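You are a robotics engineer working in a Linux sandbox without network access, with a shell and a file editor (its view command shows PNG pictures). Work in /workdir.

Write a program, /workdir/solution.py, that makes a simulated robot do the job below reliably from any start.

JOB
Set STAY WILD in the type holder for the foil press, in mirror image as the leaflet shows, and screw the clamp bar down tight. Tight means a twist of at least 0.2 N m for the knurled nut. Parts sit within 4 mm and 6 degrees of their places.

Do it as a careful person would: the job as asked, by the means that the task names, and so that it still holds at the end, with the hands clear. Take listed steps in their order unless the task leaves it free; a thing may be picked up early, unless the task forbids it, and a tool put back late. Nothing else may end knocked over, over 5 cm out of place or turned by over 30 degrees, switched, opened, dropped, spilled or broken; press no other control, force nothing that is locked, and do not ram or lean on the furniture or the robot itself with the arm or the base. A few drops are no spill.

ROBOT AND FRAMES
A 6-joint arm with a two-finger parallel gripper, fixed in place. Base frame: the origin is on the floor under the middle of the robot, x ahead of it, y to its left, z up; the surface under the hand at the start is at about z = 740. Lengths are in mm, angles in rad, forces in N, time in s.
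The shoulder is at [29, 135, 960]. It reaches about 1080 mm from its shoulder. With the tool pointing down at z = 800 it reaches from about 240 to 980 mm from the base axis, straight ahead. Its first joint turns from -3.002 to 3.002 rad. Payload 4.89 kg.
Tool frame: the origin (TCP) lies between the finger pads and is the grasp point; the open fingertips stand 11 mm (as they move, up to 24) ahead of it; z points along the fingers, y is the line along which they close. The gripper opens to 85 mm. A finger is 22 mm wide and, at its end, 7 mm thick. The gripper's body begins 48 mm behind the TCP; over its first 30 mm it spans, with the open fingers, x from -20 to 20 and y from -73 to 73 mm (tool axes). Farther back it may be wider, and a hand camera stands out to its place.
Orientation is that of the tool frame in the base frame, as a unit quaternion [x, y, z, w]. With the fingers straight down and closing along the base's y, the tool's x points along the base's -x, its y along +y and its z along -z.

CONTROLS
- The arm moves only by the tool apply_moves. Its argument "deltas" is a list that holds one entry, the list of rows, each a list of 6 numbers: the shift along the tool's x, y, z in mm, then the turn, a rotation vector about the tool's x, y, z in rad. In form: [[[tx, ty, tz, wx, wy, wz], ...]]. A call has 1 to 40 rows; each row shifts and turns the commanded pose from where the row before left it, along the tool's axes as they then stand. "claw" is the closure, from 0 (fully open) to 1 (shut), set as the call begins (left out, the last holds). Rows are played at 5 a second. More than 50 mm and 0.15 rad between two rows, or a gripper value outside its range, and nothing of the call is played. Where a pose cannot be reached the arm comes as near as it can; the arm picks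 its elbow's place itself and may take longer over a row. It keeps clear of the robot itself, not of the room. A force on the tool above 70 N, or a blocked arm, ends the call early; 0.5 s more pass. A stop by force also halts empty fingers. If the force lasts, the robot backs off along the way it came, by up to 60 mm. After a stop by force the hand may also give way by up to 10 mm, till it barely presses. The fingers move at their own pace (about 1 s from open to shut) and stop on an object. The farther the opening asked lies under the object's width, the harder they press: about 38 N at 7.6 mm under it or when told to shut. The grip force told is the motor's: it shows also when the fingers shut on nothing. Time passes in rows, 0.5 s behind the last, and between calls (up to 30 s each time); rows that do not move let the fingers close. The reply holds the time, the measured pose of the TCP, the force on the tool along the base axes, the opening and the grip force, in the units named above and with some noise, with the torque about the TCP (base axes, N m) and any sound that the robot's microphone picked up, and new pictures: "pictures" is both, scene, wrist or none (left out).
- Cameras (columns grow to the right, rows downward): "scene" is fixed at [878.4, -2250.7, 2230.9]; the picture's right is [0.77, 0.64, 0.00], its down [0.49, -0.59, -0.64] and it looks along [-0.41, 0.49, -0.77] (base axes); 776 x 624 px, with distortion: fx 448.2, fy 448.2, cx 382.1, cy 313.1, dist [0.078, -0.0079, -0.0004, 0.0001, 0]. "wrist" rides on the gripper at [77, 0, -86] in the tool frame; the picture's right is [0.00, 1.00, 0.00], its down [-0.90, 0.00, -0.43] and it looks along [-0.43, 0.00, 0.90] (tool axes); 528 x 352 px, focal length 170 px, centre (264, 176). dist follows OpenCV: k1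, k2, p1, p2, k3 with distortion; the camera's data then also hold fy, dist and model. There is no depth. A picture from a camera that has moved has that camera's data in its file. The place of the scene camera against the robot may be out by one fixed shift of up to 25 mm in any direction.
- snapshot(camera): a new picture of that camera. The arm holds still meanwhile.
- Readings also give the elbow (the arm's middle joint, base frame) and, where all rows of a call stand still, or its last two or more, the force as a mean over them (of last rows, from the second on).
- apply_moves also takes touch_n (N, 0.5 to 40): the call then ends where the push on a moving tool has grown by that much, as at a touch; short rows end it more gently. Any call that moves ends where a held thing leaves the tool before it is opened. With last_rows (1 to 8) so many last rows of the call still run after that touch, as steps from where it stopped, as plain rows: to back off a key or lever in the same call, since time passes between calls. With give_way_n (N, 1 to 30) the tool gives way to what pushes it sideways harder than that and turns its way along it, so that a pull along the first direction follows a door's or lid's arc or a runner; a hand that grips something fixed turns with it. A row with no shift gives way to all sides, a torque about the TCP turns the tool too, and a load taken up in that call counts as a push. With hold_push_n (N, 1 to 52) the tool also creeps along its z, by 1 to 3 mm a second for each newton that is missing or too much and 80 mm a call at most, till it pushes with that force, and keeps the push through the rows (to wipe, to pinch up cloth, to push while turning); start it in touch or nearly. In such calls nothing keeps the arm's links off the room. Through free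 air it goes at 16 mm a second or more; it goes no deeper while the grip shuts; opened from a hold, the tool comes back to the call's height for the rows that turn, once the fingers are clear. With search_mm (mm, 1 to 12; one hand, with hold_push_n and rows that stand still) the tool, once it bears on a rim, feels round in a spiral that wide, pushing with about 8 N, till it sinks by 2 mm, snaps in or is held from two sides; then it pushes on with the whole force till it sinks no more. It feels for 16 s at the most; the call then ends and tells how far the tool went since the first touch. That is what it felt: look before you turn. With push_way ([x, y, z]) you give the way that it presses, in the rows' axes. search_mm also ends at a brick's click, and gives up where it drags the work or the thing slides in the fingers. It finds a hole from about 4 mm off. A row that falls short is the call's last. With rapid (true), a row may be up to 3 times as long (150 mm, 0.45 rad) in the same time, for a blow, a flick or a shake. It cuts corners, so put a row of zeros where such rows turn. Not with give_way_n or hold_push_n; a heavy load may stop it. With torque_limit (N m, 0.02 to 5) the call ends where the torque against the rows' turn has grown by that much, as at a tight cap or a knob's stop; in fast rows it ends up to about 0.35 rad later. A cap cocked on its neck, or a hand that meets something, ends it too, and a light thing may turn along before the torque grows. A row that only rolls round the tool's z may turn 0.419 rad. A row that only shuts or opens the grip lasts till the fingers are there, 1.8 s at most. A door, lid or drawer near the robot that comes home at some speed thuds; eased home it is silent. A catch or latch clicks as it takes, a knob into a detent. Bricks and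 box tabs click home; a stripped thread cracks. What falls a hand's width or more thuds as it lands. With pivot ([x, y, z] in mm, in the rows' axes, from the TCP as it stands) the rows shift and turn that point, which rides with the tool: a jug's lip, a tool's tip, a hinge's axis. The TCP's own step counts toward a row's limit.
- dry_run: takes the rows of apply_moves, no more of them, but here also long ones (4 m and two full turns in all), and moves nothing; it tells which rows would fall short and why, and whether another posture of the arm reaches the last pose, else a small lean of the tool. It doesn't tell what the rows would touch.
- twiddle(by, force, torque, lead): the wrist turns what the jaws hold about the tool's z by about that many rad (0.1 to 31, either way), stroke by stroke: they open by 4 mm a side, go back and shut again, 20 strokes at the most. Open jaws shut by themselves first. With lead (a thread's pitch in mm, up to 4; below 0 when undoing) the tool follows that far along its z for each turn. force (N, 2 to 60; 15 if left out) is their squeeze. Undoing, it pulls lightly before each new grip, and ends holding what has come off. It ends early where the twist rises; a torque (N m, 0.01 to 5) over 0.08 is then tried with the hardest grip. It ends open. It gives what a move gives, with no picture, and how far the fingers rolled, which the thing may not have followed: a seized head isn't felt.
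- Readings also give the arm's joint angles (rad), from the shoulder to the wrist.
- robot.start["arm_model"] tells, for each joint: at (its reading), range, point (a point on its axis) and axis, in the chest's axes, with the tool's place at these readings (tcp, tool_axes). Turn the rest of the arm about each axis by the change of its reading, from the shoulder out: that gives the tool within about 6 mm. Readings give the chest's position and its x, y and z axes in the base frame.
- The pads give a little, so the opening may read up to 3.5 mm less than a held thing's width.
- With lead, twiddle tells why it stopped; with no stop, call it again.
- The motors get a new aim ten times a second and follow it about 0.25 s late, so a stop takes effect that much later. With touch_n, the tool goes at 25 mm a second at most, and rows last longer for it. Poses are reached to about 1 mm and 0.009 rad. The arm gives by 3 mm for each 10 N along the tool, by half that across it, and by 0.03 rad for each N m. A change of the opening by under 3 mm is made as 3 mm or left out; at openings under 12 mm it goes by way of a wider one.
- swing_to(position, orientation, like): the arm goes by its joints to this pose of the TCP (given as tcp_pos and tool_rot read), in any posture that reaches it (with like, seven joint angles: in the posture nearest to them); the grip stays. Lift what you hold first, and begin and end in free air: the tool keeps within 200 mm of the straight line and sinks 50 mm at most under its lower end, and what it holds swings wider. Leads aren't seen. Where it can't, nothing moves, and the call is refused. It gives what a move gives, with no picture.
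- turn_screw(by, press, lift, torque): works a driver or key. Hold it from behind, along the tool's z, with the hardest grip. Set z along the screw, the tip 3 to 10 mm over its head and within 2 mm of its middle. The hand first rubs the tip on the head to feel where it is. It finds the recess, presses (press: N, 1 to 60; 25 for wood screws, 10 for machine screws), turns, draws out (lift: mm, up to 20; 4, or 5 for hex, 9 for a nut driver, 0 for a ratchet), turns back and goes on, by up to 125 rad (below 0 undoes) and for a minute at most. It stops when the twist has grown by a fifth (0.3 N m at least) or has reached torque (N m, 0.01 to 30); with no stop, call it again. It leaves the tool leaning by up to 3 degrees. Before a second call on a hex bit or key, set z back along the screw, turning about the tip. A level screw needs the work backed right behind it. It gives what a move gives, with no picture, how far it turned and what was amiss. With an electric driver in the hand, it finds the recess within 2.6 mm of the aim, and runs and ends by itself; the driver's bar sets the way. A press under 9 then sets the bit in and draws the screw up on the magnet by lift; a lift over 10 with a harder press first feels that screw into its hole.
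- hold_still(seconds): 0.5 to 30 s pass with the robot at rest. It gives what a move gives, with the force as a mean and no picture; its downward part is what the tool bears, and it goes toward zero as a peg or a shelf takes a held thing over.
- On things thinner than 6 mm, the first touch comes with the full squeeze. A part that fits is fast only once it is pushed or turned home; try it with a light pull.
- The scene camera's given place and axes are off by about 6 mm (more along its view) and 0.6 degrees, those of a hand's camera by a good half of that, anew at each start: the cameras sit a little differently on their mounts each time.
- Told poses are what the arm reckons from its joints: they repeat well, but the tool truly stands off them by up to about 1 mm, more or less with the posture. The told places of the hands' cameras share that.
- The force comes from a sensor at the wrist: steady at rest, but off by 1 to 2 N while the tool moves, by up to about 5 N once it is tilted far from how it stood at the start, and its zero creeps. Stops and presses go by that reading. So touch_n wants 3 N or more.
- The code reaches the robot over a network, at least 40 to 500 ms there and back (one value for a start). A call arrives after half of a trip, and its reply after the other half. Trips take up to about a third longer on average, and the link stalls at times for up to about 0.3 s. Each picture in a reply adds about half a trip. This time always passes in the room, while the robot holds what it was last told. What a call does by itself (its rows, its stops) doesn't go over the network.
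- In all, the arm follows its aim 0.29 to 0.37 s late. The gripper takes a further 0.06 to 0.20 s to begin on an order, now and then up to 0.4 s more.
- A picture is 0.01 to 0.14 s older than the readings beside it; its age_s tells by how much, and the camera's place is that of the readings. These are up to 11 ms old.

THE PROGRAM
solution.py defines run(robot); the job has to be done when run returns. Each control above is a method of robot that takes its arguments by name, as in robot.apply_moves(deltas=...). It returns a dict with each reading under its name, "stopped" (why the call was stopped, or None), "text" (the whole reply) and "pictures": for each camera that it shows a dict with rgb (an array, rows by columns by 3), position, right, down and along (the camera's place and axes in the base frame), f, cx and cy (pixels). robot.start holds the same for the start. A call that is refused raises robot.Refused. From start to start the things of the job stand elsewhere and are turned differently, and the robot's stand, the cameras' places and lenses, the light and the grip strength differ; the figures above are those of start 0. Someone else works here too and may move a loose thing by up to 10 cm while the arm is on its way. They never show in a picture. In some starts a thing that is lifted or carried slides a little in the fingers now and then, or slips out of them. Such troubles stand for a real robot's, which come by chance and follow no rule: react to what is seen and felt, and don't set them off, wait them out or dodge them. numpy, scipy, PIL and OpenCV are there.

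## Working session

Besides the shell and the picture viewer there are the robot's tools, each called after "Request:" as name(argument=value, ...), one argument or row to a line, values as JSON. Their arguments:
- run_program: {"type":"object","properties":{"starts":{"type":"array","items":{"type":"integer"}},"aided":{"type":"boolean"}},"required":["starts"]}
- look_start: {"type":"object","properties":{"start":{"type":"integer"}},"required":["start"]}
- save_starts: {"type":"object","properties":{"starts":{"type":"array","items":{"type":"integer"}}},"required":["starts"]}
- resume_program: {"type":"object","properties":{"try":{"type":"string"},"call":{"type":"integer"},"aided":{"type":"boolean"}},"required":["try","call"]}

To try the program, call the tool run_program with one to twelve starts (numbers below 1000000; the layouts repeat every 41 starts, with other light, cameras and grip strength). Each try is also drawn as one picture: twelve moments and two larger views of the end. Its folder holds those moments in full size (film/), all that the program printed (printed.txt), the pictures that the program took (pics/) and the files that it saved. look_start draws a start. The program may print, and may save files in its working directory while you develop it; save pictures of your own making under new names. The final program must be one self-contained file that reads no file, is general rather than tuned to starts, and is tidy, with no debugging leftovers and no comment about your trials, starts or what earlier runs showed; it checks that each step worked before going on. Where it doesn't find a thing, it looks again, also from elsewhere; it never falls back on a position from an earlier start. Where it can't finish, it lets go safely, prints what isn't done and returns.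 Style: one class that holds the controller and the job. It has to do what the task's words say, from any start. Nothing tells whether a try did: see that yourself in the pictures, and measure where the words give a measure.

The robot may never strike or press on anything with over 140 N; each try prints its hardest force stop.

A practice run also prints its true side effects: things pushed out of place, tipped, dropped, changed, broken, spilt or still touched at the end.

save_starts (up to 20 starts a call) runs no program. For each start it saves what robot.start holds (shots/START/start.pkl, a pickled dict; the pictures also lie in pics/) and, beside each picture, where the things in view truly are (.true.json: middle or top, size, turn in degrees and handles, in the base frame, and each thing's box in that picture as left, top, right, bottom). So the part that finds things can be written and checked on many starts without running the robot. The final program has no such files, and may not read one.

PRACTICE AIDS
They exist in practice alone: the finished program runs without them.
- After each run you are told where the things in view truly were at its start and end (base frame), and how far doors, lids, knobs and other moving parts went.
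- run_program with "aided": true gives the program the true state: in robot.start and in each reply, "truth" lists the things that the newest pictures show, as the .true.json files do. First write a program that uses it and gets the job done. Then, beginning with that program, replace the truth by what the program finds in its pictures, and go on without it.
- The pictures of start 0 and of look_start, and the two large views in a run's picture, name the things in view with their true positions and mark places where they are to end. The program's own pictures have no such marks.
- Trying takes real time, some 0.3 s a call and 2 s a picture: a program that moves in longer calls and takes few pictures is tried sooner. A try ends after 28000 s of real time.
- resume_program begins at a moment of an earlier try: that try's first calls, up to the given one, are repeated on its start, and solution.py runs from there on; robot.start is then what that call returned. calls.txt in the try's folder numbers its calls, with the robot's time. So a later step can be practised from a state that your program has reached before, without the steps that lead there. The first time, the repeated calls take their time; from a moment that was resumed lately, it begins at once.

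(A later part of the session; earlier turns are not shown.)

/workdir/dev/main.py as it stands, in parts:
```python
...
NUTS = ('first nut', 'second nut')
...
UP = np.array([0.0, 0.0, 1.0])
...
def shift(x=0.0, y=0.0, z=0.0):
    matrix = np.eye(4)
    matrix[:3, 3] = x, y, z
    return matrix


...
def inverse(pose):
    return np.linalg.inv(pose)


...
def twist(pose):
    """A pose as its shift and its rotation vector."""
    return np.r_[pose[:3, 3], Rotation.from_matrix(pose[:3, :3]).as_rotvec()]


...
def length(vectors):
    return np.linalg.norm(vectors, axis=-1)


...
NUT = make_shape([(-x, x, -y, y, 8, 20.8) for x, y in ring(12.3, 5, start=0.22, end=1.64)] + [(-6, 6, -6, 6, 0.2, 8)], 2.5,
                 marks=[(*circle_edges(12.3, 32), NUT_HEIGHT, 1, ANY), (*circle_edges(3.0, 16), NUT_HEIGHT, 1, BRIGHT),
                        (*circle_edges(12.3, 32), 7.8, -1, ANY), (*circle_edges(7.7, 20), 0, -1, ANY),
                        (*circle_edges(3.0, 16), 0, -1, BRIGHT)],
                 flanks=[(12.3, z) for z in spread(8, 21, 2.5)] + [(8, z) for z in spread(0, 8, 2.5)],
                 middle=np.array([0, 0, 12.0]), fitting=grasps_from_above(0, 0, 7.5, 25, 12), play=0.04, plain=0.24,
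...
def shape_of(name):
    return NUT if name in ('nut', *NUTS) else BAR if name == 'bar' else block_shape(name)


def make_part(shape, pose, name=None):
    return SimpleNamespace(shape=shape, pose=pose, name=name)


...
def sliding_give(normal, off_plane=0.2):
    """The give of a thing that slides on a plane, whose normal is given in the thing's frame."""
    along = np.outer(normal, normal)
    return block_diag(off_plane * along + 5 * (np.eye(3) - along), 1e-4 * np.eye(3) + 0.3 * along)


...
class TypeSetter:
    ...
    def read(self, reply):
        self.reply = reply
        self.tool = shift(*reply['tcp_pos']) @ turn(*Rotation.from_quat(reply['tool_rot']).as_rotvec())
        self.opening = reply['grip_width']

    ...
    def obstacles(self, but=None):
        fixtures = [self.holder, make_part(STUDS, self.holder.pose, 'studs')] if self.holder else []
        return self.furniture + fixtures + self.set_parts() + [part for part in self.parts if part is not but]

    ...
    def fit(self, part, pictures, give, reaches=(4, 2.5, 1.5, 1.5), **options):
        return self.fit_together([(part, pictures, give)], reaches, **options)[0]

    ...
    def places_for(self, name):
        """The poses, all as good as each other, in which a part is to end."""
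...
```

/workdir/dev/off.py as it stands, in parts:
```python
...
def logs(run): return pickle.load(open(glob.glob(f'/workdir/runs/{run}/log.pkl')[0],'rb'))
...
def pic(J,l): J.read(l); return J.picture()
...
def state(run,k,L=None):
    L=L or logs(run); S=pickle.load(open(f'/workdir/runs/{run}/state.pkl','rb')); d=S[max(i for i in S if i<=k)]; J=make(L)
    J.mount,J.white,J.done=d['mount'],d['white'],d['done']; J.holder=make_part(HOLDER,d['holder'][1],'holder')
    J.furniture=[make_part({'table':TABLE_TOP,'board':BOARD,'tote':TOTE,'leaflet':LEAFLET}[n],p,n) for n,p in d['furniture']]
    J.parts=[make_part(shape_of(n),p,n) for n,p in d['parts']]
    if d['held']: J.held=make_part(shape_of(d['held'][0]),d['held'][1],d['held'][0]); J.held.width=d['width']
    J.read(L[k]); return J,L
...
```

```bash
cd /workdir/dev; cat src/h_job.py
```

```text
    # ------------------------------------------------------------ handling parts

    def confirm(self, part, picture):
        """Refines the pose of a part that should not have moved, and fails if the picture does not show it there."""
        seen = self.fit(part, [picture], sliding_give(part.pose[2, :3]), (5, 3, 2, 1.5), covers=self.obstacles(part))
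        distance, angle = apart(part.pose, seen.pose)
        self.note('confirm', part.name, seen.support, seen.mark_support, seen.count, twist(inverse(part.pose) @ seen.pose))
        if seen.support < part.shape.plain or distance > 5 or (angle > 0.15 and part.shape is not NUT):
            raise Mishap('the part is not where it was')
        part.pose = placed(part.pose, seen.pose[:3, 3]) if part.shape is NUT else seen.pose

    def check_hold(self, picture):
        """Measures how far the held part has slid down between the pads, and tells whether it is seen there."""
        held = self.held
        across, up = held.pose[1, :3], self.carried().pose[2, :3]
        down = unit(across * (across @ up) - up)
        give = block_diag(0.3 * np.eye(3) + 5 * np.outer(down, down), 0.005 * np.eye(3))
        guesses = [make_part(held.shape, self.carried().pose @ shift(*slide * down)) for slide in (0, 3.5, 7)]
        fits = [self.fit(guess, [picture], give, (4, 2.5, 1.5)) for guess in guesses]
        seen = fits[np.argmax([fit.support - 0.03 * k for k, fit in enumerate(fits)])]
        self.note('hold', held.name, np.array([f.support for f in fits]), seen.count, 'slid', twist(inverse(self.carried().pose) @ seen.pose))
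        plain = seen.support > held.shape.plain - 0.05
        if plain and held.shape is not BAR and apart(self.carried().pose, seen.pose)[0] > 1.0:
            held.pose = inverse(self.tool) @ seen.pose
        return plain

    def pick(self, part, approach):
        """Takes a part and lifts it."""
        offset = inverse(part.pose) @ approach.tool
        self.in_doubt = part
        self.confirm(part, self.travel(approach.tool @ shift(z=-HOVER), approach.opening, look=True))
        for _ in range(3):
            if self.feel(part.pose @ offset, force=5.0, look=True):
                raise Mishap('the fingers met something on their way to the part')
            self.confirm(part, self.picture())
            if apart(self.tool, part.pose @ offset)[0] < 1.2:
                break
        self.move(opening=0)
        width = approach.grasp.width
        self.note('closed', self.opening, self.reply['finger_force'], twist(inverse(part.pose @ offset) @ self.tool))
        if not width - 3.5 < self.opening < width + 2:
            raise Mishap('the fingers did not close on the part')
        pose = inverse(self.tool) @ part.pose
        closing = pose @ approach.grasp.tool
        pads = carry(closing, pads_at(width)[None])[0]
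        pose = shift(y=-pads[1]) @ swung(pose, pads, turn_onto(closing[:3, 1], np.array([0, 1, 0])))
        self.forget(part)
        self.held = make_part(part.shape, pose, part.name)
        self.held.width, self.held.origin = width, part.pose
        self.move(shift(z=HOVER) @ self.tool, step=12)

    def carried(self):
        """The held part in the base frame."""
        return make_part(self.held.shape, self.tool @ self.held.pose, self.held.name)

    def held_grasp(self):
        return make_grasp(inverse(self.held.pose), self.held.width)

    def tool_for(self, pose):
        """The tool's pose that brings the held part to a pose."""
        return self.leaned(pose @ inverse(self.held.pose), pose[:3, 3], 0.1)

    def held_in(self, frame):
        """Where the held part is, in some frame."""
        return (inverse(frame) @ self.carried().pose)[:3, 3]

    def let_go(self, opening):
        """Opens the fingers, and returns the part that they held."""
        part, self.held = self.carried(), None
        self.move(opening=opening)
        return part

    def back_off(self, distance=HOVER):
        """Draws the fingers straight back, and takes a picture."""
        return self.move(self.tool @ shift(z=-distance), step=10, look=True)

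    def put_down(self, rests):
        """Puts the held part on a free spot, or else back where it was, and looks how it stands."""
        part, grasp = self.carried(), self.held_grasp()
        spots = self.free_spots(part)
        stands = (self.stand_for(part, grasp, rest, spots) for rest in rests)
        pose = next((stand for stand in stands if stand is not None), self.held.origin)
        self.note('put down', pose is not self.held.origin, pose[:3, 3], np.degrees(np.arccos(-self.tool_for(pose)[2, 2])))
        self.check_hold(self.travel(self.tool_for(shift(z=HOVER) @ pose), look=True))
        if not self.feel(self.tool_for(shift(z=6) @ pose)):
            self.feel(self.tool_for(shift(z=-5) @ pose), step=1.5)
        self.note('touched down', self.carried().pose[:3, 3] - pose[:3, 3])
        self.in_doubt = part = self.let_go(grasp.width + 12)
        self.parts.append(part)
        self.back_off()
        if part.shape is NUT:
            self.parts += filter(None, [self.read_nut(middle_of(part), [])])
        elif part.shape is not BAR:
            self.add_block(middle_of(part), [])
        self.forget(part)

    def rearrange(self, part):
        """Puts a part that cannot go straight to its place down in a better way, or else a neighbour that hinders."""
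        def distance(other):
            return length(middle_of(other) - middle_of(part))

        near = [other for other in self.parts if other.name and other.shape is not BAR and distance(other) < 65]
        for skew, other in itertools.product((0, 0.2, 0.35), sorted(near, key=distance)):
            plan = self.detour(other, other.shape.rests[:1] if upright(other) else other.shape.rests, skew)
            if plan:
                approach, rest = plan
                self.note('detour', other.name, 'skew', skew, approach.merit, approach.opening, approach.grasp.width, np.degrees(np.arccos(-approach.tool[2, 2])), rest[2, 2])
                self.pick(other, approach)
                self.put_down([rest, *other.shape.rests])
                return
        self.in_doubt = part
        raise Mishap('there is no room to take the part')

    # ------------------------------------------------------------ the steps of the job

    def hover_over(self, name, height):
        """Brings the held part over its place, checks the hold and the holder, and returns the place."""
        place = self.best_place(name, self.held_grasp())
        if place is None:
            raise Mishap('the part cannot be brought to its place as it is held')
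        picture = self.travel(self.tool_for(place @ shift(z=height)), look=True)
        if not self.check_hold(picture):
            raise Mishap('the part does not sit in the fingers as it should')
        covers = [self.carried(), *self.set_parts()]
        seen = self.fit(self.holder, [picture], sliding_give(UP), (5, 3, 2, 1.5), covers=covers)
        self.note('holder', seen.support, seen.count, twist(inverse(self.holder.pose) @ seen.pose))
        if seen.count > 15 and (seen.support < 0.4 or apart(self.holder.pose, seen.pose)[0] > 2.5):
            self.in_doubt = self.holder
            raise Mishap('the holder is not where it was')
        return place

    def set_block(self, letter):
        """Lowers the held block into the holder by touch, and slides it up to the line."""
        place = self.hover_over(letter, 42)
        last = letter == LINE[-1]
        aim = np.array([-1.8 if last else -3.0, -0.5])
        self.move(self.tool_for(place @ shift(*aim, 28)), step=6)
        for _ in range(7):
            self.feel(self.tool_for(place @ shift(*aim, -3)), step=2.0)
            if 3 <= self.held_in(place)[2] < RAIL_TOP - FLOOR - 1:
                self.feel(self.tool_for(place @ shift(*aim, -3)), step=2.0, force=10.0)
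            height = self.held_in(place)[2]
            self.note('down', self.held_in(place), self.reply['wrist_force'])
            if height < 3:
                break
            self.check_hold(self.move(shift(z=3) @ self.tool, step=3, look=True))
            if height > 13:
                aim += (-1.0, 0)
            elif height > LEDGE_TOP - FLOOR - 0.7:
                aim += (0.5 if last else -0.4, -0.8)
            else:
                aim += (0, 0.9)
            self.move(self.tool_for(place @ shift(*aim, height + 3)), step=1.5)
        else:
            raise Mishap('the block does not go into the holder')
        if not last:
            self.feel(shift(*place[:3, 0] * (1.5 - self.held_in(place)[0]) + 0.3 * UP) @ self.tool, step=1.0)
            self.note('packed', self.held_in(place), self.reply['stopped'] is not None)
        self.check_block(self.let_go(34), self.back_off())

    def in_place(self, part, name):
        """Whether a block or the bar sits in its place."""
        limits = (7, 0.035) if name == 'bar' else (3.8, 0.1)
        return any(np.less(apart(place, part.pose), limits).all() for place in self.places_for(name))

    def check_block(self, part, picture):
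        """Fails unless the picture shows a block in its place."""
        seen = self.fit(part, [picture], sliding_give(UP, 0.5), (5, 3, 2, 1.5), covers=self.obstacles())
        self.note('placed', part.name, seen.support, seen.mark_support, seen.count, twist(inverse(self.places_for(part.name)[0]) @ seen.pose))
        if max(seen.support, seen.mark_support) < 0.35 or not self.in_place(seen, part.name):
            raise Mishap('the block does not sit in its place')

    def bar_tool(self, place, offsets):
        """The tool's pose that puts the held bar's two holes at some offsets from the tops of the studs."""
        one, other = HOLES + (STUD_TOP - LEDGE_TOP) * UP + offsets
        return self.tool_for(place @ shift(*(one + other) / 2) @ turn(*turn_onto(HOLES[1], other - one)))

    def thread(self, place, offsets, end):
        """Lowers one hole of the held bar over its stud, and feels by a push from the side whether it has caught."""
        chosen = np.eye(2)[end][:, None]
        self.move(self.bar_tool(place, offsets + chosen * (0, 0, 10)), step=4)
        self.feel(self.bar_tool(place, offsets), step=1.0)
        lowered, bar = self.tool, self.carried().pose
        caught = self.feel(self.bar_tool(place, offsets + chosen * (0, 5.5, 0)), step=1.0, force=3.5)
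        self.note('thread', end, (carry(inverse(place) @ bar, HOLES) - HOLES - 21 * UP).ravel(), caught, (carry(inverse(place) @ self.carried().pose, HOLES) - HOLES - 21 * UP)[end])
        self.move(lowered)
        hole, pads = carry(bar, HOLES)[end], carry(lowered, pads_at(self.opening)[None])[0]
        if not caught and hole[2] < TABLE + STUD_TOP:
            # An end that stands on the stud has turned the bar between the pads.
            on_stud = np.r_[hole[:2], TABLE + STUD_TOP]
            self.held.pose = inverse(lowered) @ swung(bar, pads, turn_onto(hole - pads, on_stud - pads))
        return caught

    def set_bar(self):
        """Slips one hole of the held bar over its stud, then the other, and lets the bar go."""
        place = self.hover_over('bar', 45)
        for x, y in [(0, 0), *ring(1.8, 4, start=np.pi / 2, end=2.5 * np.pi), *ring(3, 8)]:
            if self.thread(place, np.array([(x, y, -6), (x, y, 7)]), 0):
                x, y, _ = carry(inverse(place) @ self.carried().pose, HOLES)[0] - HOLES[0]
                for side in (0, 1.8, -1.8, 3.3, -3.3):
                    if self.thread(place, np.array([(x, y, -6), (x, side, -6)]), 1):
                        self.let_go(34)
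                        self.back_off(60)
                        return self.check_bar(place)
                break
        raise Mishap('the bar does not go onto the studs')

    def check_bar(self, place):
        """Fails unless both ends of the bar are seen in their places."""
        bar = self.read_bar(place, (0,))
        self.note('bar seat', bar and twist(inverse(place) @ bar.pose))
        if not bar or not self.in_place(bar, 'bar'):
            raise Mishap('the bar does not sit in its place')

    def lower_onto_stud(self, place):
        """Lowers the held nut until it sits on the stud's thread, feeling for the stud if need be."""
        top = STUD_TOP + TABLE - place[2, 3]
        for offset in [(0, 0), *ring(2, 4)]:
            self.move(self.tool_for(place @ shift(*offset, top + 4)), step=6)
            self.feel(self.tool_for(place @ shift(*offset, top - 8)), step=1.0, force=5.0)
            self.note('stud', self.held_in(place) - top * UP, self.reply['stopped'] is not None)
            if self.held_in(place)[2] > top - 4:
                self.read(self.robot.apply_moves(deltas=[[[0.0] * 6] * 5], hold_push_n=8, search_mm=3))
                self.note('search', self.held_in(place) - top * UP, self.reply['stopped'])
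            if self.held_in(place)[2] <= top - 4:
                return
            self.check_hold(self.move(shift(z=15) @ self.tool, step=4, look=True))
        raise Mishap('the nut does not go onto the stud')

    def set_nut(self, name):
        """Sets the held nut on its stud, runs it down and tightens it."""
        place = self.hover_over(name, 35)
        self.lower_onto_stud(place)
        grip_height = self.held_grasp().tool[2, 3]
        self.held = None
        for _ in range(8):
            left = self.tool[2, 3] - grip_height - place[2, 3]
            turns = np.clip(left + 1, 1, 4.9)
            self.read(self.robot.twiddle(by=float(2 * np.pi * turns), force=15, torque=0.08, lead=1))
            self.note('twiddle', left, self.opening, self.reply['stopped'], self.reply['text'].split('\n')[-3:-1])
            if self.opening < 20:
                raise Mishap('the nut came off the stud')
            if (self.reply['stopped'] or left < 0.5) and self.tighten(place):
                self.back_off(50)
                return
        raise RuntimeError(f'the {name} does not get tight')

    def tighten(self, place):
        """Turns a nut on with the hardest grip, and tells whether it bore well over the twist asked for."""
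        most = 0.0
        for _ in range(3):
            tool = self.leaned(place @ NUT.fitting[0].tool, place[:3, 3], 0.1)
            tool = tool @ turn(z=-0.6 - self.posture(tool)[2])
            self.move(placed(tool, np.r_[self.tool[:2, 3], tool[2, 3]]), step=4, opening=36)
            zero = np.mean([self.robot.hold_still(seconds=0.5)['wrist_torque'][2] for _ in range(3)])
            self.move(opening=0)
            twists = [0.0]
            while len(twists) < 30 and most < 1.45 * TIGHT:
                self.read(self.robot.apply_moves(deltas=[[[0, 0, 0, 0, 0, 0.03]]]))
                twists.append(self.reply['wrist_torque'][2] - zero)
                most = max(most, np.mean(twists[-2:]))
            self.note('tighten', self.opening, zero, most, np.array(twists))
            self.move(opening=36)
            if not 0.5 * TIGHT < most < 1.35 * TIGHT:
                break
        return most > 1.2 * TIGHT

    # ------------------------------------------------------------ the job

    def recover(self):
        """After a mishap: puts down what the hand still holds, frees the hand, and forgets what may have moved."""
        doubted = self.in_doubt
        self.read(self.robot.apply_moves(deltas=[[[0.0] * 6]]))
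        if self.held and self.opening > self.held.width - 4:
            self.move(shift(z=HOVER) @ self.tool, step=10)
            self.put_down(self.held.shape.rests)
        else:
            self.held = None
            if self.reply['finger_force'] > 5:
                self.move(opening=self.opening + 8)
            with suppress(Mishap):
                self.back_off()
        self.forget(doubted)
        if doubted is self.holder:
            self.find_holder()

    def advance(self, name):
        """Does the next thing that a step needs, and tells whether the step is then done."""
        parts = self.known(name)
        if not parts:
            self.take_stock()
            return False
        if name not in NUTS and self.in_place(parts[0], name):
            self.forget(parts[0])
            return True
        for part in parts:
            approach = self.direct_approach(part)
            if approach:
                self.pick(part, approach)
                if name in NUTS:
                    self.set_nut(name)
                elif name == 'bar':
                    self.set_bar()
                else:
                    self.set_block(name)
                return True
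        self.rearrange(parts[0])
        return False

    def install(self, name):
        """Finds a part and brings it to its place, trying again where something goes wrong."""
        upset = False
        for _ in range(24):
            try:
                if upset:
                    self.recover()
                    upset = False
                if self.advance(name):
                    self.done.append(name)
                    return
            except Mishap as mishap:
                print(f'{name}: {mishap}')
                self.note('MISHAP', name, mishap, self.tool[:3, 3])
                upset = True
        raise RuntimeError(f'{name} could not be put in its place')

    def run(self):
        try:
            self.find_holder()
            for name in STEPS:
                self.install(name)
            self.move(shift(z=80) @ self.tool)
            print('The line is set and the clamp bar is screwed down.')
        except (RuntimeError, Mishap, self.robot.Refused) as trouble:
            print(f'Stopped: {trouble}. Not done: {", ".join(name for name in STEPS if name not in self.done)}.')
            self.in_doubt = None
            with suppress(RuntimeError, Mishap, self.robot.Refused):
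                self.recover()
```

```bash
cd /workdir; ls runs | tr '\n' ' '; grep -h -E "twiddle|tighten|stud" runs/015_start{1,3,4}/out.txt | cut -c1-330 | head -50
```

```text
002_start1 004_start13 005_start19 006_start8 007_start1 007_start11 007_start16 007_start3 007_start6 007_start9 008_start19 009_start19 010_start19 011_start19 012_start1 012_start10 012_start11 012_start15 012_start18 012_start2 012_start23 012_start3 012_start4 012_start5 012_start6 012_start9 013_start13 013_start19 013_start8 014_start0 014_start10 014_start15 014_start16 014_start18 014_start20 014_start23 014_start27 014_start3 014_start4 014_start6 014_start9 015_start1 015_start11 015_start2 015_start23 015_start5 015_start7 016_start1 016_start12 016_start14 016_start17 016_start19 016_start7  241  768.0 MISHAP bar the bar does not go onto the studs [562.  533.4 799.2]
 282  883.0 MISHAP bar the bar does not go onto the studs [560.  531.8 799.6]
 329 1008.6 MISHAP bar the bar does not go onto the studs [560.5 533.6 799.6]
 378 1135.4 MISHAP bar the bar does not go onto the studs [560.  532.4 799.6]
 433 1276.0 MISHAP bar the bar does not go onto the studs [563.1 536.8 807.7]
 480 1399.1 MISHAP bar the bar does not go onto the studs [560.6 533.9 799.5]
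 569 1662.8 MISHAP bar the bar does not go onto the studs [560.5 532.7 799.6]
 651 1906.2 stud [ 0.75  0.54 -6.57] True
grep: runs/015_start4/out.txt: No such file or directory
```

```bash
cd /workdir; grep -h -E " down " runs/01[456]_*/out.txt | grep -v -E "put down|touched" | awk '{print $0}' | cut -c1-120 | awk -F'[][]' '{split($2,a," "); print a[3]}' | sort -n | uniq -c | awk '{printf "%s:%s ", $2,$1}' | cut -c1-2500; cat dev/off.py
```

```text
-3.54:1 -1.26:1 -1.08:1 -1.05:1 -0.98:1 -0.89:1 -0.8:1 -0.77:1 -0.69:1 -0.59:1 -0.55:1 -0.54:1 -0.51:1 -0.5:1 -0.47:1 -0.38:1 -0.36:1 -0.35:2 -0.34:1 -0.32:1 -0.29:2 -0.28:1 -0.27:2 -0.25:1 -0.23:1 -0.22:1 -0.21:1 -0.2:2 -0.15:2 -0.14:3 -0.12:2 -0.06:1 -0.03:1 -0.02:2 -0.01:2 0.01:1 0.03:3 0.04:1 0.07:1 0.12:1 0.13:2 0.14:4 0.16:1 0.17:1 0.18:2 0.19:3 0.2:3 0.21:4 0.22:2 0.23:2 0.26:1 0.27:3 0.28:3 0.29:1 0.3:2 0.31:2 0.32:1 0.33:3 0.34:1 0.36:1 0.37:1 0.38:2 0.39:1 0.43:1 0.44:2 0.45:3 0.46:3 0.47:1 0.48:1 0.49:2 0.5:1 0.52:3 0.55:1 0.56:2 0.57:1 0.59:2 0.61:2 0.62:1 0.65:3 0.66:1 0.67:2 0.69:2 0.7:2 0.71:1 0.72:1 0.73:1 0.75:1 0.76:4 0.77:1 0.78:1 0.79:4 0.8:2 0.81:2 0.82:1 0.84:4 0.85:1 0.86:1 0.87:2 0.89:1 0.9:2 0.91:1 0.92:1 0.93:1 0.94:2 0.97:1 0.98:3 0.99:1 1.:3 1.01:1 1.02:2 1.05:1 1.06:1 1.07:1 1.08:1 1.11:1 1.14:2 1.15:2 1.2:1 1.24:1 1.25:1 1.27:1 1.28:1 1.3:1 1.33:2 1.35:1 1.44:1 1.51:1 1.53:1 1.67:1 1.85:1 1.89:1 2.09:1 2.55:1 4.1:1 4.13:1 5.28:1 5.35:1 5.68:1 5.7:1 6.2:1 6.53:1 6.99:1 7.78:1 7.83:1 7.87:1 8.04:1 8.37:1 8.53:1 8.89:1 9.52:2 9.63:1 
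import sys,glob,pickle,time,numpy as np,cv2
from types import SimpleNamespace
src=''.join(open(f).read() for f in sorted(glob.glob('/workdir/dev/src/[a-y]_*.py')))
import os
_f=f'/tmp/main_{os.getpid()}.py'; open(_f,'w').write(src); exec(compile(src,_f,'exec'))
np.set_printoptions(precision=2,suppress=True,linewidth=200)
def logs(run): return pickle.load(open(glob.glob(f'/workdir/runs/{run}/log.pkl')[0],'rb'))
def make(L):
    J=TypeSetter(SimpleNamespace(start=L[0])); J.note=lambda *a:print('  ',*a); return J
def pic(J,l): J.read(l); return J.picture()
def truth(L):
    T={}
    for l in L:
        for t in l.get('truth') or []: T.setdefault(t['name']+(str(t['centre'][:2]) if 'nut' in t['name'] else ''),t)
    return T
def yaw(T): return np.degrees(np.arctan2(T[1,0],T[0,0]))
def setup(s,run='012'):
    """J with holder, furniture; survey results; close pictures with their log entries"""
    import os
    L=logs(f'{run}_start{s}'); J=make(L); f=f'/workdir/dev/cache_{run}_{s}.pkl'
    k=int(open(glob.glob(f'/workdir/runs/{run}_start{s}/out.txt')[0]).read().split()[0])
    PL=[(i,l) for i,l in enumerate(L) if l.get('pictures') and i>0]
    cal=[l for i,l in PL if i<=k][-7:]; rest=[l for i,l in PL if i>k]
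    if os.path.exists(f):
        d=pickle.load(open(f,'rb')); J.mount,J.white=J.told_mount@d["m"],d["w"]; J.holder=make_part(HOLDER,d['h'],'holder')
        J.furniture=[make_part({'table':TABLE_TOP,'board':BOARD,'tote':TOTE,'leaflet':LEAFLET}[n],p,n) for n,p in d['f']]
    else:
        note=J.note; J.note=lambda *a:None
        P=[pic(J,l) for l in cal]; rail,_=J.match_rail([P[0]],J.bearing(np.array(truth(L)['type holder']['centre'])))
        J.holder=J.fit_holder(rail,P,True)
        b,bar,n,_=J.digest([pic(J,l) for l in rest[:13]]); J.note=note
        d=dict(m=inverse(J.told_mount)@J.mount,w=J.white,h=J.holder.pose,f=[(p.name,p.pose) for p in J.furniture],b=b,bar=bar,n=n); pickle.dump(d,open(f,'wb'))
    close=[]
    for l in rest[13:]:
        p=pic(J,l); p.log=l; close.append(p)
    return J,L,d,close,rest[:13]
def good_views(J,point,pictures,count=3):
    good=[]
    for p in reversed(pictures):
        if J.shows(p,point) and all(length(unit(J.camera(p)[:3,3]-point)-unit(J.camera(o)[:3,3]-point))>0.3 for o in good): good.append(p)
    return good[:count+1]
def crop(J,p,point,im=None,R=36,Z=3):
    im=p.rgb if im is None else im
    c=project(J.lens,carry(inverse(J.camera(p)),point[None]))[0]
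    M=np.array([[Z,0,Z*(R-c[0])],[0,Z,Z*(R-c[1])]],float)
    return cv2.warpAffine(im,M,(2*R*Z,2*R*Z),flags=cv2.INTER_CUBIC),M
def sheet(ims,n,name='m.png'):
    ims=[np.clip(i if i.ndim==3 else np.dstack([i]*3),0,255).astype(np.uint8) for i in ims]
    ims+= [np.zeros_like(ims[0])]*(-len(ims)%n)
    cv2.imwrite('/workdir/dev/'+name,np.vstack([np.hstack(ims[i:i+n]) for i in range(0,len(ims),n)])[...,::-1])
STARTS=(1,2,3,4,5,6,9,10,11,15,18,23)
def state(run,k,L=None):
    L=L or logs(run); S=pickle.load(open(f'/workdir/runs/{run}/state.pkl','rb')); d=S[max(i for i in S if i<=k)]; J=make(L)
    J.mount,J.white,J.done=d['mount'],d['white'],d['done']; J.holder=make_part(HOLDER,d['holder'][1],'holder')
    J.furniture=[make_part({'table':TABLE_TOP,'board':BOARD,'tote':TOTE,'leaflet':LEAFLET}[n],p,n) for n,p in d['furniture']]
    J.parts=[make_part(shape_of(n),p,n) for n,p in d['parts']]
    if d['held']: J.held=make_part(shape_of(d['held'][0]),d['held'][1],d['held'][0]); J.held.width=d['width']
    J.read(L[k]); return J,L
def surveys(run):
    """the picture lists of all surveys in a run, with the call at their end"""
    L=logs(run); ks=[int(l.split()[0]) for l in open(f'/workdir/runs/{run}/out.txt') if ' leaflet ' in l]; out=[]
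    for k in ks:
        J,_=state(run,k+1,L); idx=[i for i in range(k+1) if L[i].get('pictures')][-13:]
        out.append((k,J,[pic(J,L[i]) for i in idx]))
    return L,out
```

```bash
cd /workdir; grep -h -E "twiddle|tighten| stud " runs/015_start{2,5,7,11}/out.txt | cut -c1-420 | head -40; echo; grep -h -E "twiddle" runs/01[345]_*/out.txt | awk '{print $4, $6}' | sort -n | awk '{printf "%s:%s  ", $1,$2}' | cut -c1-2500
```

```text
 264  792.5 stud [ 0.84 -0.85 -7.74] True
 258  725.5 stud [-0.67 -0.84 -7.73] True
 337  970.7 stud [ 0.45 -0.18 -7.04] True

-1.28:the  -0.55:the  -0.41:the  -0.28:the  -0.0:the  0.32:the  0.46:the  0.8:the  0.83:the  0.85:the  1.12:None  1.6:the  1.7:None  1.7:None  1.86:the  2.05:None  2.09:None  2.12:the  2.15:the  2.17:the  2.22:None  2.24:the  2.31:the  2.43:None  2.66:None  2.67:the  2.92:the  2.98:the  3.03:the  3.09:the  3.32:None  3.52:None  3.67:None  3.71:the  3.82:None  3.83:the  3.83:the  3.83:the  3.83:the  3.83:the  3.95:None  3.95:None  4.0:None  4.2:the  4.25:None  4.31:None  4.4:None  4.42:None  4.59:the  4.62:None  4.63:None  4.8:None  4.88:None  4.99:None  5.13:None  5.15:None  5.15:None  5.19:None  5.22:None  5.22:the  5.26:None  5.41:None  5.61:None  5.63:the  5.72:None  5.76:None  5.87:None  5.95:None  6.07:None  6.15:None  6.22:None  6.4:None  6.49:None  6.6:None  6.62:the  6.83:None  7.48:None  7.62:None  7.71:None  7.8:None  7.86:None  8.09:None  8.79:None  8.88:None  
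```

```bash
cd /workdir; for f in runs/014_start{0,10,16,20,27,3}/out.txt; do echo $f; grep -h -E "twiddle|tighten| stud " $f | cut -c1-400; done
```

```text
runs/014_start0/out.txt
 171  508.9 stud [-0.32  0.07 -0.32] True
 181  536.4 stud [ 0.29  0.56 -7.93] True
 182  601.6 twiddle 4.4 38.4 None ['chest axes: [[1.0, 0.0, 0.0], [0.0, 1.0, 0.0], [0.0, 0.0, 1.0]]', 'fingers rolled: 18.85']
 183  666.1 twiddle 1.7 38.4 None ['chest axes: [[1.0, 0.0, 0.0], [0.0, 1.0, 0.0], [0.0, 0.0, 1.0]]', 'fingers rolled: 15.708']
 184  691.3 twiddle 0.8 38.0 the twist at the wrist rose to the torque asked for ['fingers rolled: 2.269', 'strokes: 3']
 208  720.6 tighten 24.8 0.0 0.3 [ 0.    0.07  0.08  0.15  0.12  0.15  0.19  0.15  0.14  0.12  0.1   0.04 -0.02  0.08  0.2   0.21  0.24  0.26  0.29  0.32]
 217  743.9 stud [-0.53 -0.07 -0.31] True
 219  817.2 twiddle 5.22 37.6 None ['chest axes: [[1.0, 0.0, 0.0], [0.0, 1.0, 0.0], [0.0, 0.0, 1.0]]', 'fingers rolled: 18.5']
 220  881.0 twiddle 3.82 37.6 None ['chest axes: [[1.0, 0.0, 0.0], [0.0, 1.0, 0.0], [0.0, 0.0, 1.0]]', 'fingers rolled: 15.708']
 221  915.5 twiddle 2.12 37.6 the twist at the wrist rose to the torque asked for ['fingers rolled: 3.176', 'strokes: 4']
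 242  939.0 tighten 24.8 -0.02 0.31 [0.   0.23 0.27 0.25 0.21 0.2  0.18 0.15 0.13 0.11 0.1  0.05 0.12 0.2  0.26 0.27 0.35]
runs/014_start10/out.txt
 157  516.9 stud [ 0.43 -0.42 -7.1 ] False
 166  541.7 stud [ 1.19  0.13 -8.04] True
 167  608.3 twiddle 5.61 36.7 None ['chest axes: [[1.0, 0.0, 0.0], [0.0, 1.0, 0.0], [0.0, 0.0, 1.0]]', 'fingers rolled: 18.675']
 168  674.0 twiddle 4.31 37.7 None ['chest axes: [[1.0, 0.0, 0.0], [0.0, 1.0, 0.0], [0.0, 0.0, 1.0]]', 'fingers rolled: 15.708']
 169  709.8 twiddle 2.31 37.7 the twist at the wrist rose to the torque asked for ['fingers rolled: 3.159', 'strokes: 4']
 191  739.7 tighten 24.5 -0.01 0.3 [0.   0.15 0.17 0.17 0.18 0.21 0.17 0.11 0.1  0.11 0.09 0.05 0.14 0.19 0.24 0.26 0.28 0.33]
 200  766.3 stud [ 0.19 -0.22  0.67] True
 202  838.1 twiddle 5.72 37.7 None ['chest axes: [[1.0, 0.0, 0.0], [0.0, 1.0, 0.0], [0.0, 0.0, 1.0]]', 'fingers rolled: 18.5']
 203  903.6 twiddle 3.32 37.7 None ['chest axes: [[1.0, 0.0, 0.0], [0.0, 1.0, 0.0], [0.0, 0.0, 1.0]]', 'fingers rolled: 15.708']
 204  939.0 twiddle 0.32 37.7 the twist at the wrist rose to the torque asked for ['fingers rolled: 3.159', 'strokes: 4']
 224  966.7 tighten 24.5 0.0 0.32 [0.   0.23 0.24 0.28 0.25 0.2  0.15 0.1  0.15 0.12 0.11 0.08 0.12 0.22 0.3  0.34]
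runs/014_start16/out.txt
 179  524.6 stud [ 0.14  0.22 -6.4 ] False
 189  549.8 stud [ 0.98  0.67 -6.22] True
 190  616.0 twiddle 6.6 38.1 None ['chest axes: [[1.0, 0.0, 0.0], [0.0, 1.0, 0.0], [0.0, 0.0, 1.0]]', 'fingers rolled: 18.675']
 191  679.3 twiddle 4.0 38.1 None ['chest axes: [[1.0, 0.0, 0.0], [0.0, 1.0, 0.0], [0.0, 0.0, 1.0]]', 'fingers rolled: 15.708']
 192  705.2 twiddle 1.6 38.1 the twist at the wrist rose to the torque asked for ['fingers rolled: 2.251', 'strokes: 3']
 204  721.5 tighten 24.4 0.0 0.31 [0.   0.19 0.2  0.21 0.2  0.27 0.29 0.33]
 215  747.1 stud [-0.13  0.41 -6.61] True
 216  811.9 twiddle 6.22 38.1 None ['chest axes: [[1.0, 0.0, 0.0], [0.0, 1.0, 0.0], [0.0, 0.0, 1.0]]', 'fingers rolled: 18.5']
 217  875.2 twiddle 3.52 38.1 None ['chest axes: [[1.0, 0.0, 0.0], [0.0, 1.0, 0.0], [0.0, 0.0, 1.0]]', 'fingers rolled: 15.708']
 218  909.6 twiddle 2.92 38.1 the twist at the wrist rose to the torque asked for ['fingers rolled: 3.159', 'strokes: 4']
 229  922.4 tighten 25.3 -0.01 0.33 [0.   0.2  0.18 0.2  0.24 0.32 0.34]
runs/014_start20/out.txt
 164  522.3 stud [-0.11 -0.09 -6.3 ] False
 174  547.4 stud [-0.09 -0.28  0.16] True
 176  620.8 twiddle 4.63 38.1 None ['chest axes: [[1.0, 0.0, 0.0], [0.0, 1.0, 0.0], [0.0, 0.0, 1.0]]', 'fingers rolled: 18.675']
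 177  685.1 twiddle 2.43 38.1 None ['chest axes: [[1.0, 0.0, 0.0], [0.0, 1.0, 0.0], [0.0, 0.0, 1.0]]', 'fingers rolled: 15.708']
 178  719.7 twiddle 0.83 38.1 the twist at the wrist rose to the torque asked for ['fingers rolled: 3.159', 'strokes: 4']
 212  755.4 tighten 25.0 0.0 0.27 [0.   0.13 0.11 0.1  0.09 0.08 0.04 0.05 0.14 0.17 0.19 0.2  0.24 0.27 0.27 0.28 0.27 0.27 0.22 0.19 0.19 0.18 0.18 0.14 0.14 0.14 0.11 0.11 0.09 0.04]
 222  778.5 stud [0.03 0.45 0.52] True
 224  853.7 twiddle 4.8 37.8 None ['chest axes: [[1.0, 0.0, 0.0], [0.0, 1.0, 0.0], [0.0, 0.0, 1.0]]', 'fingers rolled: 18.675']
 225  918.6 twiddle 1.7 38.1 None ['chest axes: [[1.0, 0.0, 0.0], [0.0, 1.0, 0.0], [0.0, 0.0, 1.0]]', 'fingers rolled: 15.708']
 226  953.1 twiddle -0.0 37.8 the twist at the wrist rose to the torque asked for ['fingers rolled: 3.159', 'strokes: 4']
 244  972.6 tighten 25.0 -0.02 0.32 [0.   0.11 0.11 0.09 0.05 0.08 0.16 0.16 0.19 0.23 0.24 0.27 0.31 0.33]
runs/014_start27/out.txt
 197  671.6 stud [ 0.39 -0.27 -6.93] False
 206  695.8 stud [-0.29 -0.33 -6.3 ] True
 207  762.3 twiddle 6.83 38.5 None ['chest axes: [[1.0, 0.0, 0.0], [0.0, 1.0, 0.0], [0.0, 0.0, 1.0]]', 'fingers rolled: 18.675']
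 208  826.1 twiddle 5.13 38.5 None ['chest axes: [[1.0, 0.0, 0.0], [0.0, 1.0, 0.0], [0.0, 0.0, 1.0]]', 'fingers rolled: 15.708']
 209  852.7 twiddle 3.03 38.2 the twist at the wrist rose to the torque asked for ['fingers rolled: 2.234', 'strokes: 3']
 220  870.5 tighten 24.8 0.01 0.29 [0.   0.22 0.23 0.26 0.27 0.29 0.3 ]
 229  896.3 stud [ 0.02  0.04 -7.99] True
 230  963.4 twiddle 5.15 38.2 None ['chest axes: [[1.0, 0.0, 0.0], [0.0, 1.0, 0.0], [0.0, 0.0, 1.0]]', 'fingers rolled: 18.85']
 231 1027.8 twiddle 3.95 38.2 None ['chest axes: [[1.0, 0.0, 0.0], [0.0, 1.0, 0.0], [0.0, 0.0, 1.0]]', 'fingers rolled: 15.708']
 232 1062.7 twiddle 2.15 38.2 the twist at the wrist rose to the torque asked for ['fingers rolled: 3.159', 'strokes: 4']
 254 1090.8 tighten 24.8 0.01 0.29 [0.   0.19 0.17 0.24 0.22 0.2  0.18 0.17 0.15 0.12 0.11 0.09 0.02 0.12 0.2  0.19 0.29 0.3 ]
runs/014_start3/out.txt
 257  801.4 stud [-0.16 -0.24 -6.89] False
 266  826.3 stud [-0.93  0.04 -6.12] True
 267  891.1 twiddle 7.71 37.5 None ['chest axes: [[1.0, 0.0, 0.0], [0.0, 1.0, 0.0], [0.0, 0.0, 1.0]]', 'fingers rolled: 18.675']
 268  954.5 twiddle 5.41 37.5 None ['chest axes: [[1.0, 0.0, 0.0], [0.0, 1.0, 0.0], [0.0, 0.0, 1.0]]', 'fingers rolled: 15.708']
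 269  988.8 twiddle 3.71 38.1 the twist at the wrist rose to the torque asked for ['fingers rolled: 3.159', 'strokes: 4']
 281 1004.2 tighten 25.1 -0.02 0.31 [0.   0.18 0.15 0.23 0.21 0.19 0.3  0.32]
 290 1027.3 stud [ 0.69  0.38 -7.68] True
 291 1091.8 twiddle 6.15 38.3 None ['chest axes: [[1.0, 0.0, 0.0], [0.0, 1.0, 0.0], [0.0, 0.0, 1.0]]', 'fingers rolled: 18.675']
 292 1155.3 twiddle 4.25 38.3 None ['chest axes: [[1.0, 0.0, 0.0], [0.0, 1.0, 0.0], [0.0, 0.0, 1.0]]', 'fingers rolled: 15.708']
 293 1189.1 twiddle 0.85 38.1 the twist at the wrist rose to the torque asked for ['fingers rolled: 3.159', 'strokes: 4']
 304 1202.8 tighten 24.3 -0.02 0.31 [0.   0.16 0.1  0.18 0.21 0.28 0.34]
```

```bash
cd /workdir/dev; cat > t50.py <<'EOF'
from off import *
for run in sorted(glob.glob('/workdir/runs/01[456]_*')):
    run=run.split('/')[-1]
    lines=open(f'/workdir/runs/{run}/out.txt').read().split('\n')
    ks=[int(l.split()[0]) for l in lines if (' tighten ' in l and run<'016') or (' stud ' in l and run>='016')]
    if not ks: continue
    L=logs(run)
    for k in ks:
        js=[j for j in range(k+1,min(k+6,len(L))) if L[j].get('pictures')]
        if not js: continue
        j=js[0]; J,_=state(run,j-1,L); p=pic(J,L[j])
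        place=min((J.places_for(n)[0] for n in NUTS),key=lambda P:length(P[:2,3]-J.tool[:2,3]))
        give=np.diag([0.3,0.3,5,1e-4,1e-4,1e-4])
        fits=[J.fit(make_part(NUT,place@shift(z=h)),[p],give,(4,2.5,1.5)) for h in (0,3,6)]
        b=max(fits,key=lambda f:f.support)
        print(run,j,[round(f.support,2) for f in fits],b.count,(inverse(place)@b.pose)[:3,3])
EOF
python t50.py 2>&1 | sed 's/np.float64//g'
```

```text
014_start0 210 [(0.53), (0.53), (0.53)] 48 [-0.04 -0.01 -2.55]
014_start0 244 [(0.6), (0.58), (0.58)] 48 [-0.1  -0.05 -1.99]
014_start10 193 [(0.56), (0.55), (0.56)] 48 [-0.02 -0.11  0.59]
014_start10 226 [(0.63), (0.64), (0.64)] 48 [-0.1   0.01 -1.42]
014_start15 240 [(0.57), (0.57), (0.57)] 48 [ 0.21 -0.36 -1.97]
014_start16 206 [(0.69), (0.68), (0.68)] 48 [0.08 0.12 0.67]
014_start16 231 [(0.55), (0.55), (0.55)] 48 [ 0.01  0.1  -0.12]
014_start18 375 [(0.78), (0.78), (0.79)] 48 [ 0.03  0.12 -0.88]
014_start18 398 [(0.76), (0.76), (0.76)] 48 [-0.01  0.1  -0.47]
014_start20 214 [(0.41), (0.41), (0.41)] 48 [ 0.06 -0.   -0.41]
014_start20 246 [(0.44), (0.43), (0.43)] 48 [-0.    0.03 -0.82]
014_start23 214 [(0.54), (0.54), (0.54)] 48 [ 0.14 -0.03  0.64]
014_start27 222 [(0.44), (0.44), (0.43)] 48 [-0.03  0.04  0.18]
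014_start27 256 [(0.5), (0.49), (0.5)] 48 [-0.08 -0.   -1.46]
014_start3 283 [(0.6), (0.6), (0.6)] 48 [ 0.11 -0.03 -0.01]
014_start3 306 [(0.59), (0.6), (0.6)] 48 [ 0.11 -0.07  0.32]
014_start4 288 [(0.74), (0.74), (0.74)] 48 [ 0.1   0.   -0.57]
014_start6 249 [(0.56), (0.54), (0.54)] 48 [-0.01  0.08 -1.75]
014_start6 280 [(0.62), (0.62), (0.62)] 48 [-0.13 -0.1  -2.51]
014_start9 224 [(0.64), (0.64), (0.64)] 48 [ 0.05 -0.07 -2.35]
014_start9 252 [(0.64), (0.64), (0.65)] 48 [ 0.1  -0.02 -0.04]
016_start1 292 [(0.68), (0.68), (0.68)] 48 [ 0.02 -0.21  5.27]
016_start12 416 [(0.58), (0.58), (0.58)] 48 [ 0.04 -0.03  5.27]
016_start12 506 [(0.47), (0.47), (0.48)] 48 [ 0.02 -0.04  7.87]
016_start14 340 [(0.56), (0.57), (0.57)] 48 [-0.02 -0.07  5.45]
016_start14 454 [(0.5), (0.5), (0.5)] 48 [-0.06 -0.1   5.24]
016_start17 317 [(0.64), (0.64), (0.64)] 48 [ 0.05 -0.23  5.29]
016_start17 367 [(0.55), (0.56), (0.55)] 48 [ 0.02 -0.19  6.62]
016_start19 415 [(0.54), (0.54), (0.54)] 48 [ 0.06 -0.01  4.87]
016_start19 521 [(0.55), (0.55), (0.55)] 48 [-0.06 -0.02  3.17]
016_start7 393 [(0.64), (0.64), (0.64)] 48 [0.03 0.01 4.89]
```

```bash
cd /workdir; grep -B6 -A6 -E " down \[.* -3.54" runs/01[456]_*/out.txt | cut -c1-220
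```

```text
runs/015_start11/out.txt- 200  577.8 stock D[210 634 758]/0 nut[586 283 760]/0 nut[588 383 760]/0 bar[674 391 760]/0 L[247 604 750]/0
runs/015_start11/out.txt- 201  585.1 confirm L 0.76 0.68 81 [ 0.03  0.66 -0.02  0.   -0.   -0.01]
runs/015_start11/out.txt- 202  588.3 confirm L 0.72 0.74 74 [ 0.46 -0.35 -0.03  0.   -0.    0.02]
runs/015_start11/out.txt- 203  589.9 closed 28.0 39.4 [ 0.46 -0.4  -0.08  0.    0.    0.02]
runs/015_start11/out.txt- 205  594.9 hold L [0.48 0.52 0.59] 42 slid [ 0.03 -0.05 -3.42  0.    0.    0.  ]
runs/015_start11/out.txt- 205  594.9 holder 0.82 73 [ 1.01 -0.59  0.01 -0.    0.   -0.  ]
runs/015_start11/out.txt: 207  600.0 down [-3.24 -0.35 -3.54] [0.3, 0.2, 0.8]
runs/015_start11/out.txt- 208  601.8 packed [ 0.42  0.08 -3.44] False
runs/015_start11/out.txt- 210  605.6 placed L 0.75 0.78 49 [ 1.65  0.63 -3.28  0.01  0.    0.01]
runs/015_start11/out.txt- 211  611.5 confirm D 0.72 0.64 105 [-0.15  0.03 -0.02 -0.   -0.   -0.01]
runs/015_start11/out.txt- 212  614.7 confirm D 0.68 0.64 105 [ 0.1   0.21 -0.03 -0.   -0.   -0.  ]
runs/015_start11/out.txt- 213  616.3 closed 28.0 39.7 [-0.22  0.64 -0.54 -0.    0.   -0.  ]
runs/015_start11/out.txt- 215  624.1 hold D [0.6  0.57 0.38] 61 slid [-0.07  0.13 -0.07 -0.   -0.   -0.  ]
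```

```bash
cd /workdir/dev; cat > t51.py <<'EOF'
from off import *
R=[]
for run in sorted(glob.glob('/workdir/runs/01[456]_*')):
    run=run.split('/')[-1]
    lines=[l for l in open(f'/workdir/runs/{run}/out.txt').read().split('\n') if ' placed ' in l]
    L=logs(run)
    for l in lines:
        w=l.split(); k=int(w[0]); name=w[3]
        J,_=state(run,k-1,L); J.held=None; p=pic(J,L[k]); place=J.places_for(name)[0]
        seen=J.fit(make_part(shape_of(name),place,name),[p],sliding_give(UP,0.5),(5,3,2,1.5),covers=J.obstacles())
        t=twist(inverse(place)@seen.pose); old=np.array(l.split('[')[1].split(']')[0].split(),float)
        R.append((run,name,seen.support,seen.mark_support,float(w[4]),float(w[5]),t,old))
import pickle; pickle.dump(R,open('t51.pkl','wb'))
print(len(R))
for r in sorted(R,key=lambda r:max(r[2],r[3]))[:8]: print(r[0],r[1],np.array(r[2:6]),r[6],r[7])
print()
for r in sorted(R,key=lambda r:-length(r[6][:3]))[:8]: print(r[0],r[1],np.array(r[2:6]),r[6],r[7])
print()
for r in sorted(R,key=lambda r:-length(r[7][:3]))[:8]: print(r[0],r[1],np.array(r[2:6]),r[6],r[7])
print()
for r in sorted(R,key=lambda r:-length(r[6][3:]))[:4]: print(r[0],r[1],np.array(r[2:6]),r[6],r[7])
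EOF
python t51.py 2>&1 | sed 's/np.float64//g'
```

```text
Traceback (most recent call last):
  File "/workdir/dev/t51.py", line 9, in <module>
    J,_=state(run,k-1,L); J.held=None; p=pic(J,L[k]); place=J.places_for(name)[0]
        ~~~~~^^^^^^^^^^^
  File "/workdir/dev/off.py", line 53, in state
    L=L or logs(run); S=pickle.load(open(f'/workdir/runs/{run}/state.pkl','rb')); d=S[max(i for i in S if i<=k)]; J=make(L)
                                    ~~~~^^^^^^^^^^^^^^^^^^^^^^^^^^^^^^^^^^^^^^^
FileNotFoundError: [Errno 2] No such file or directory: '/workdir/runs/015_start23/state.pkl'
```

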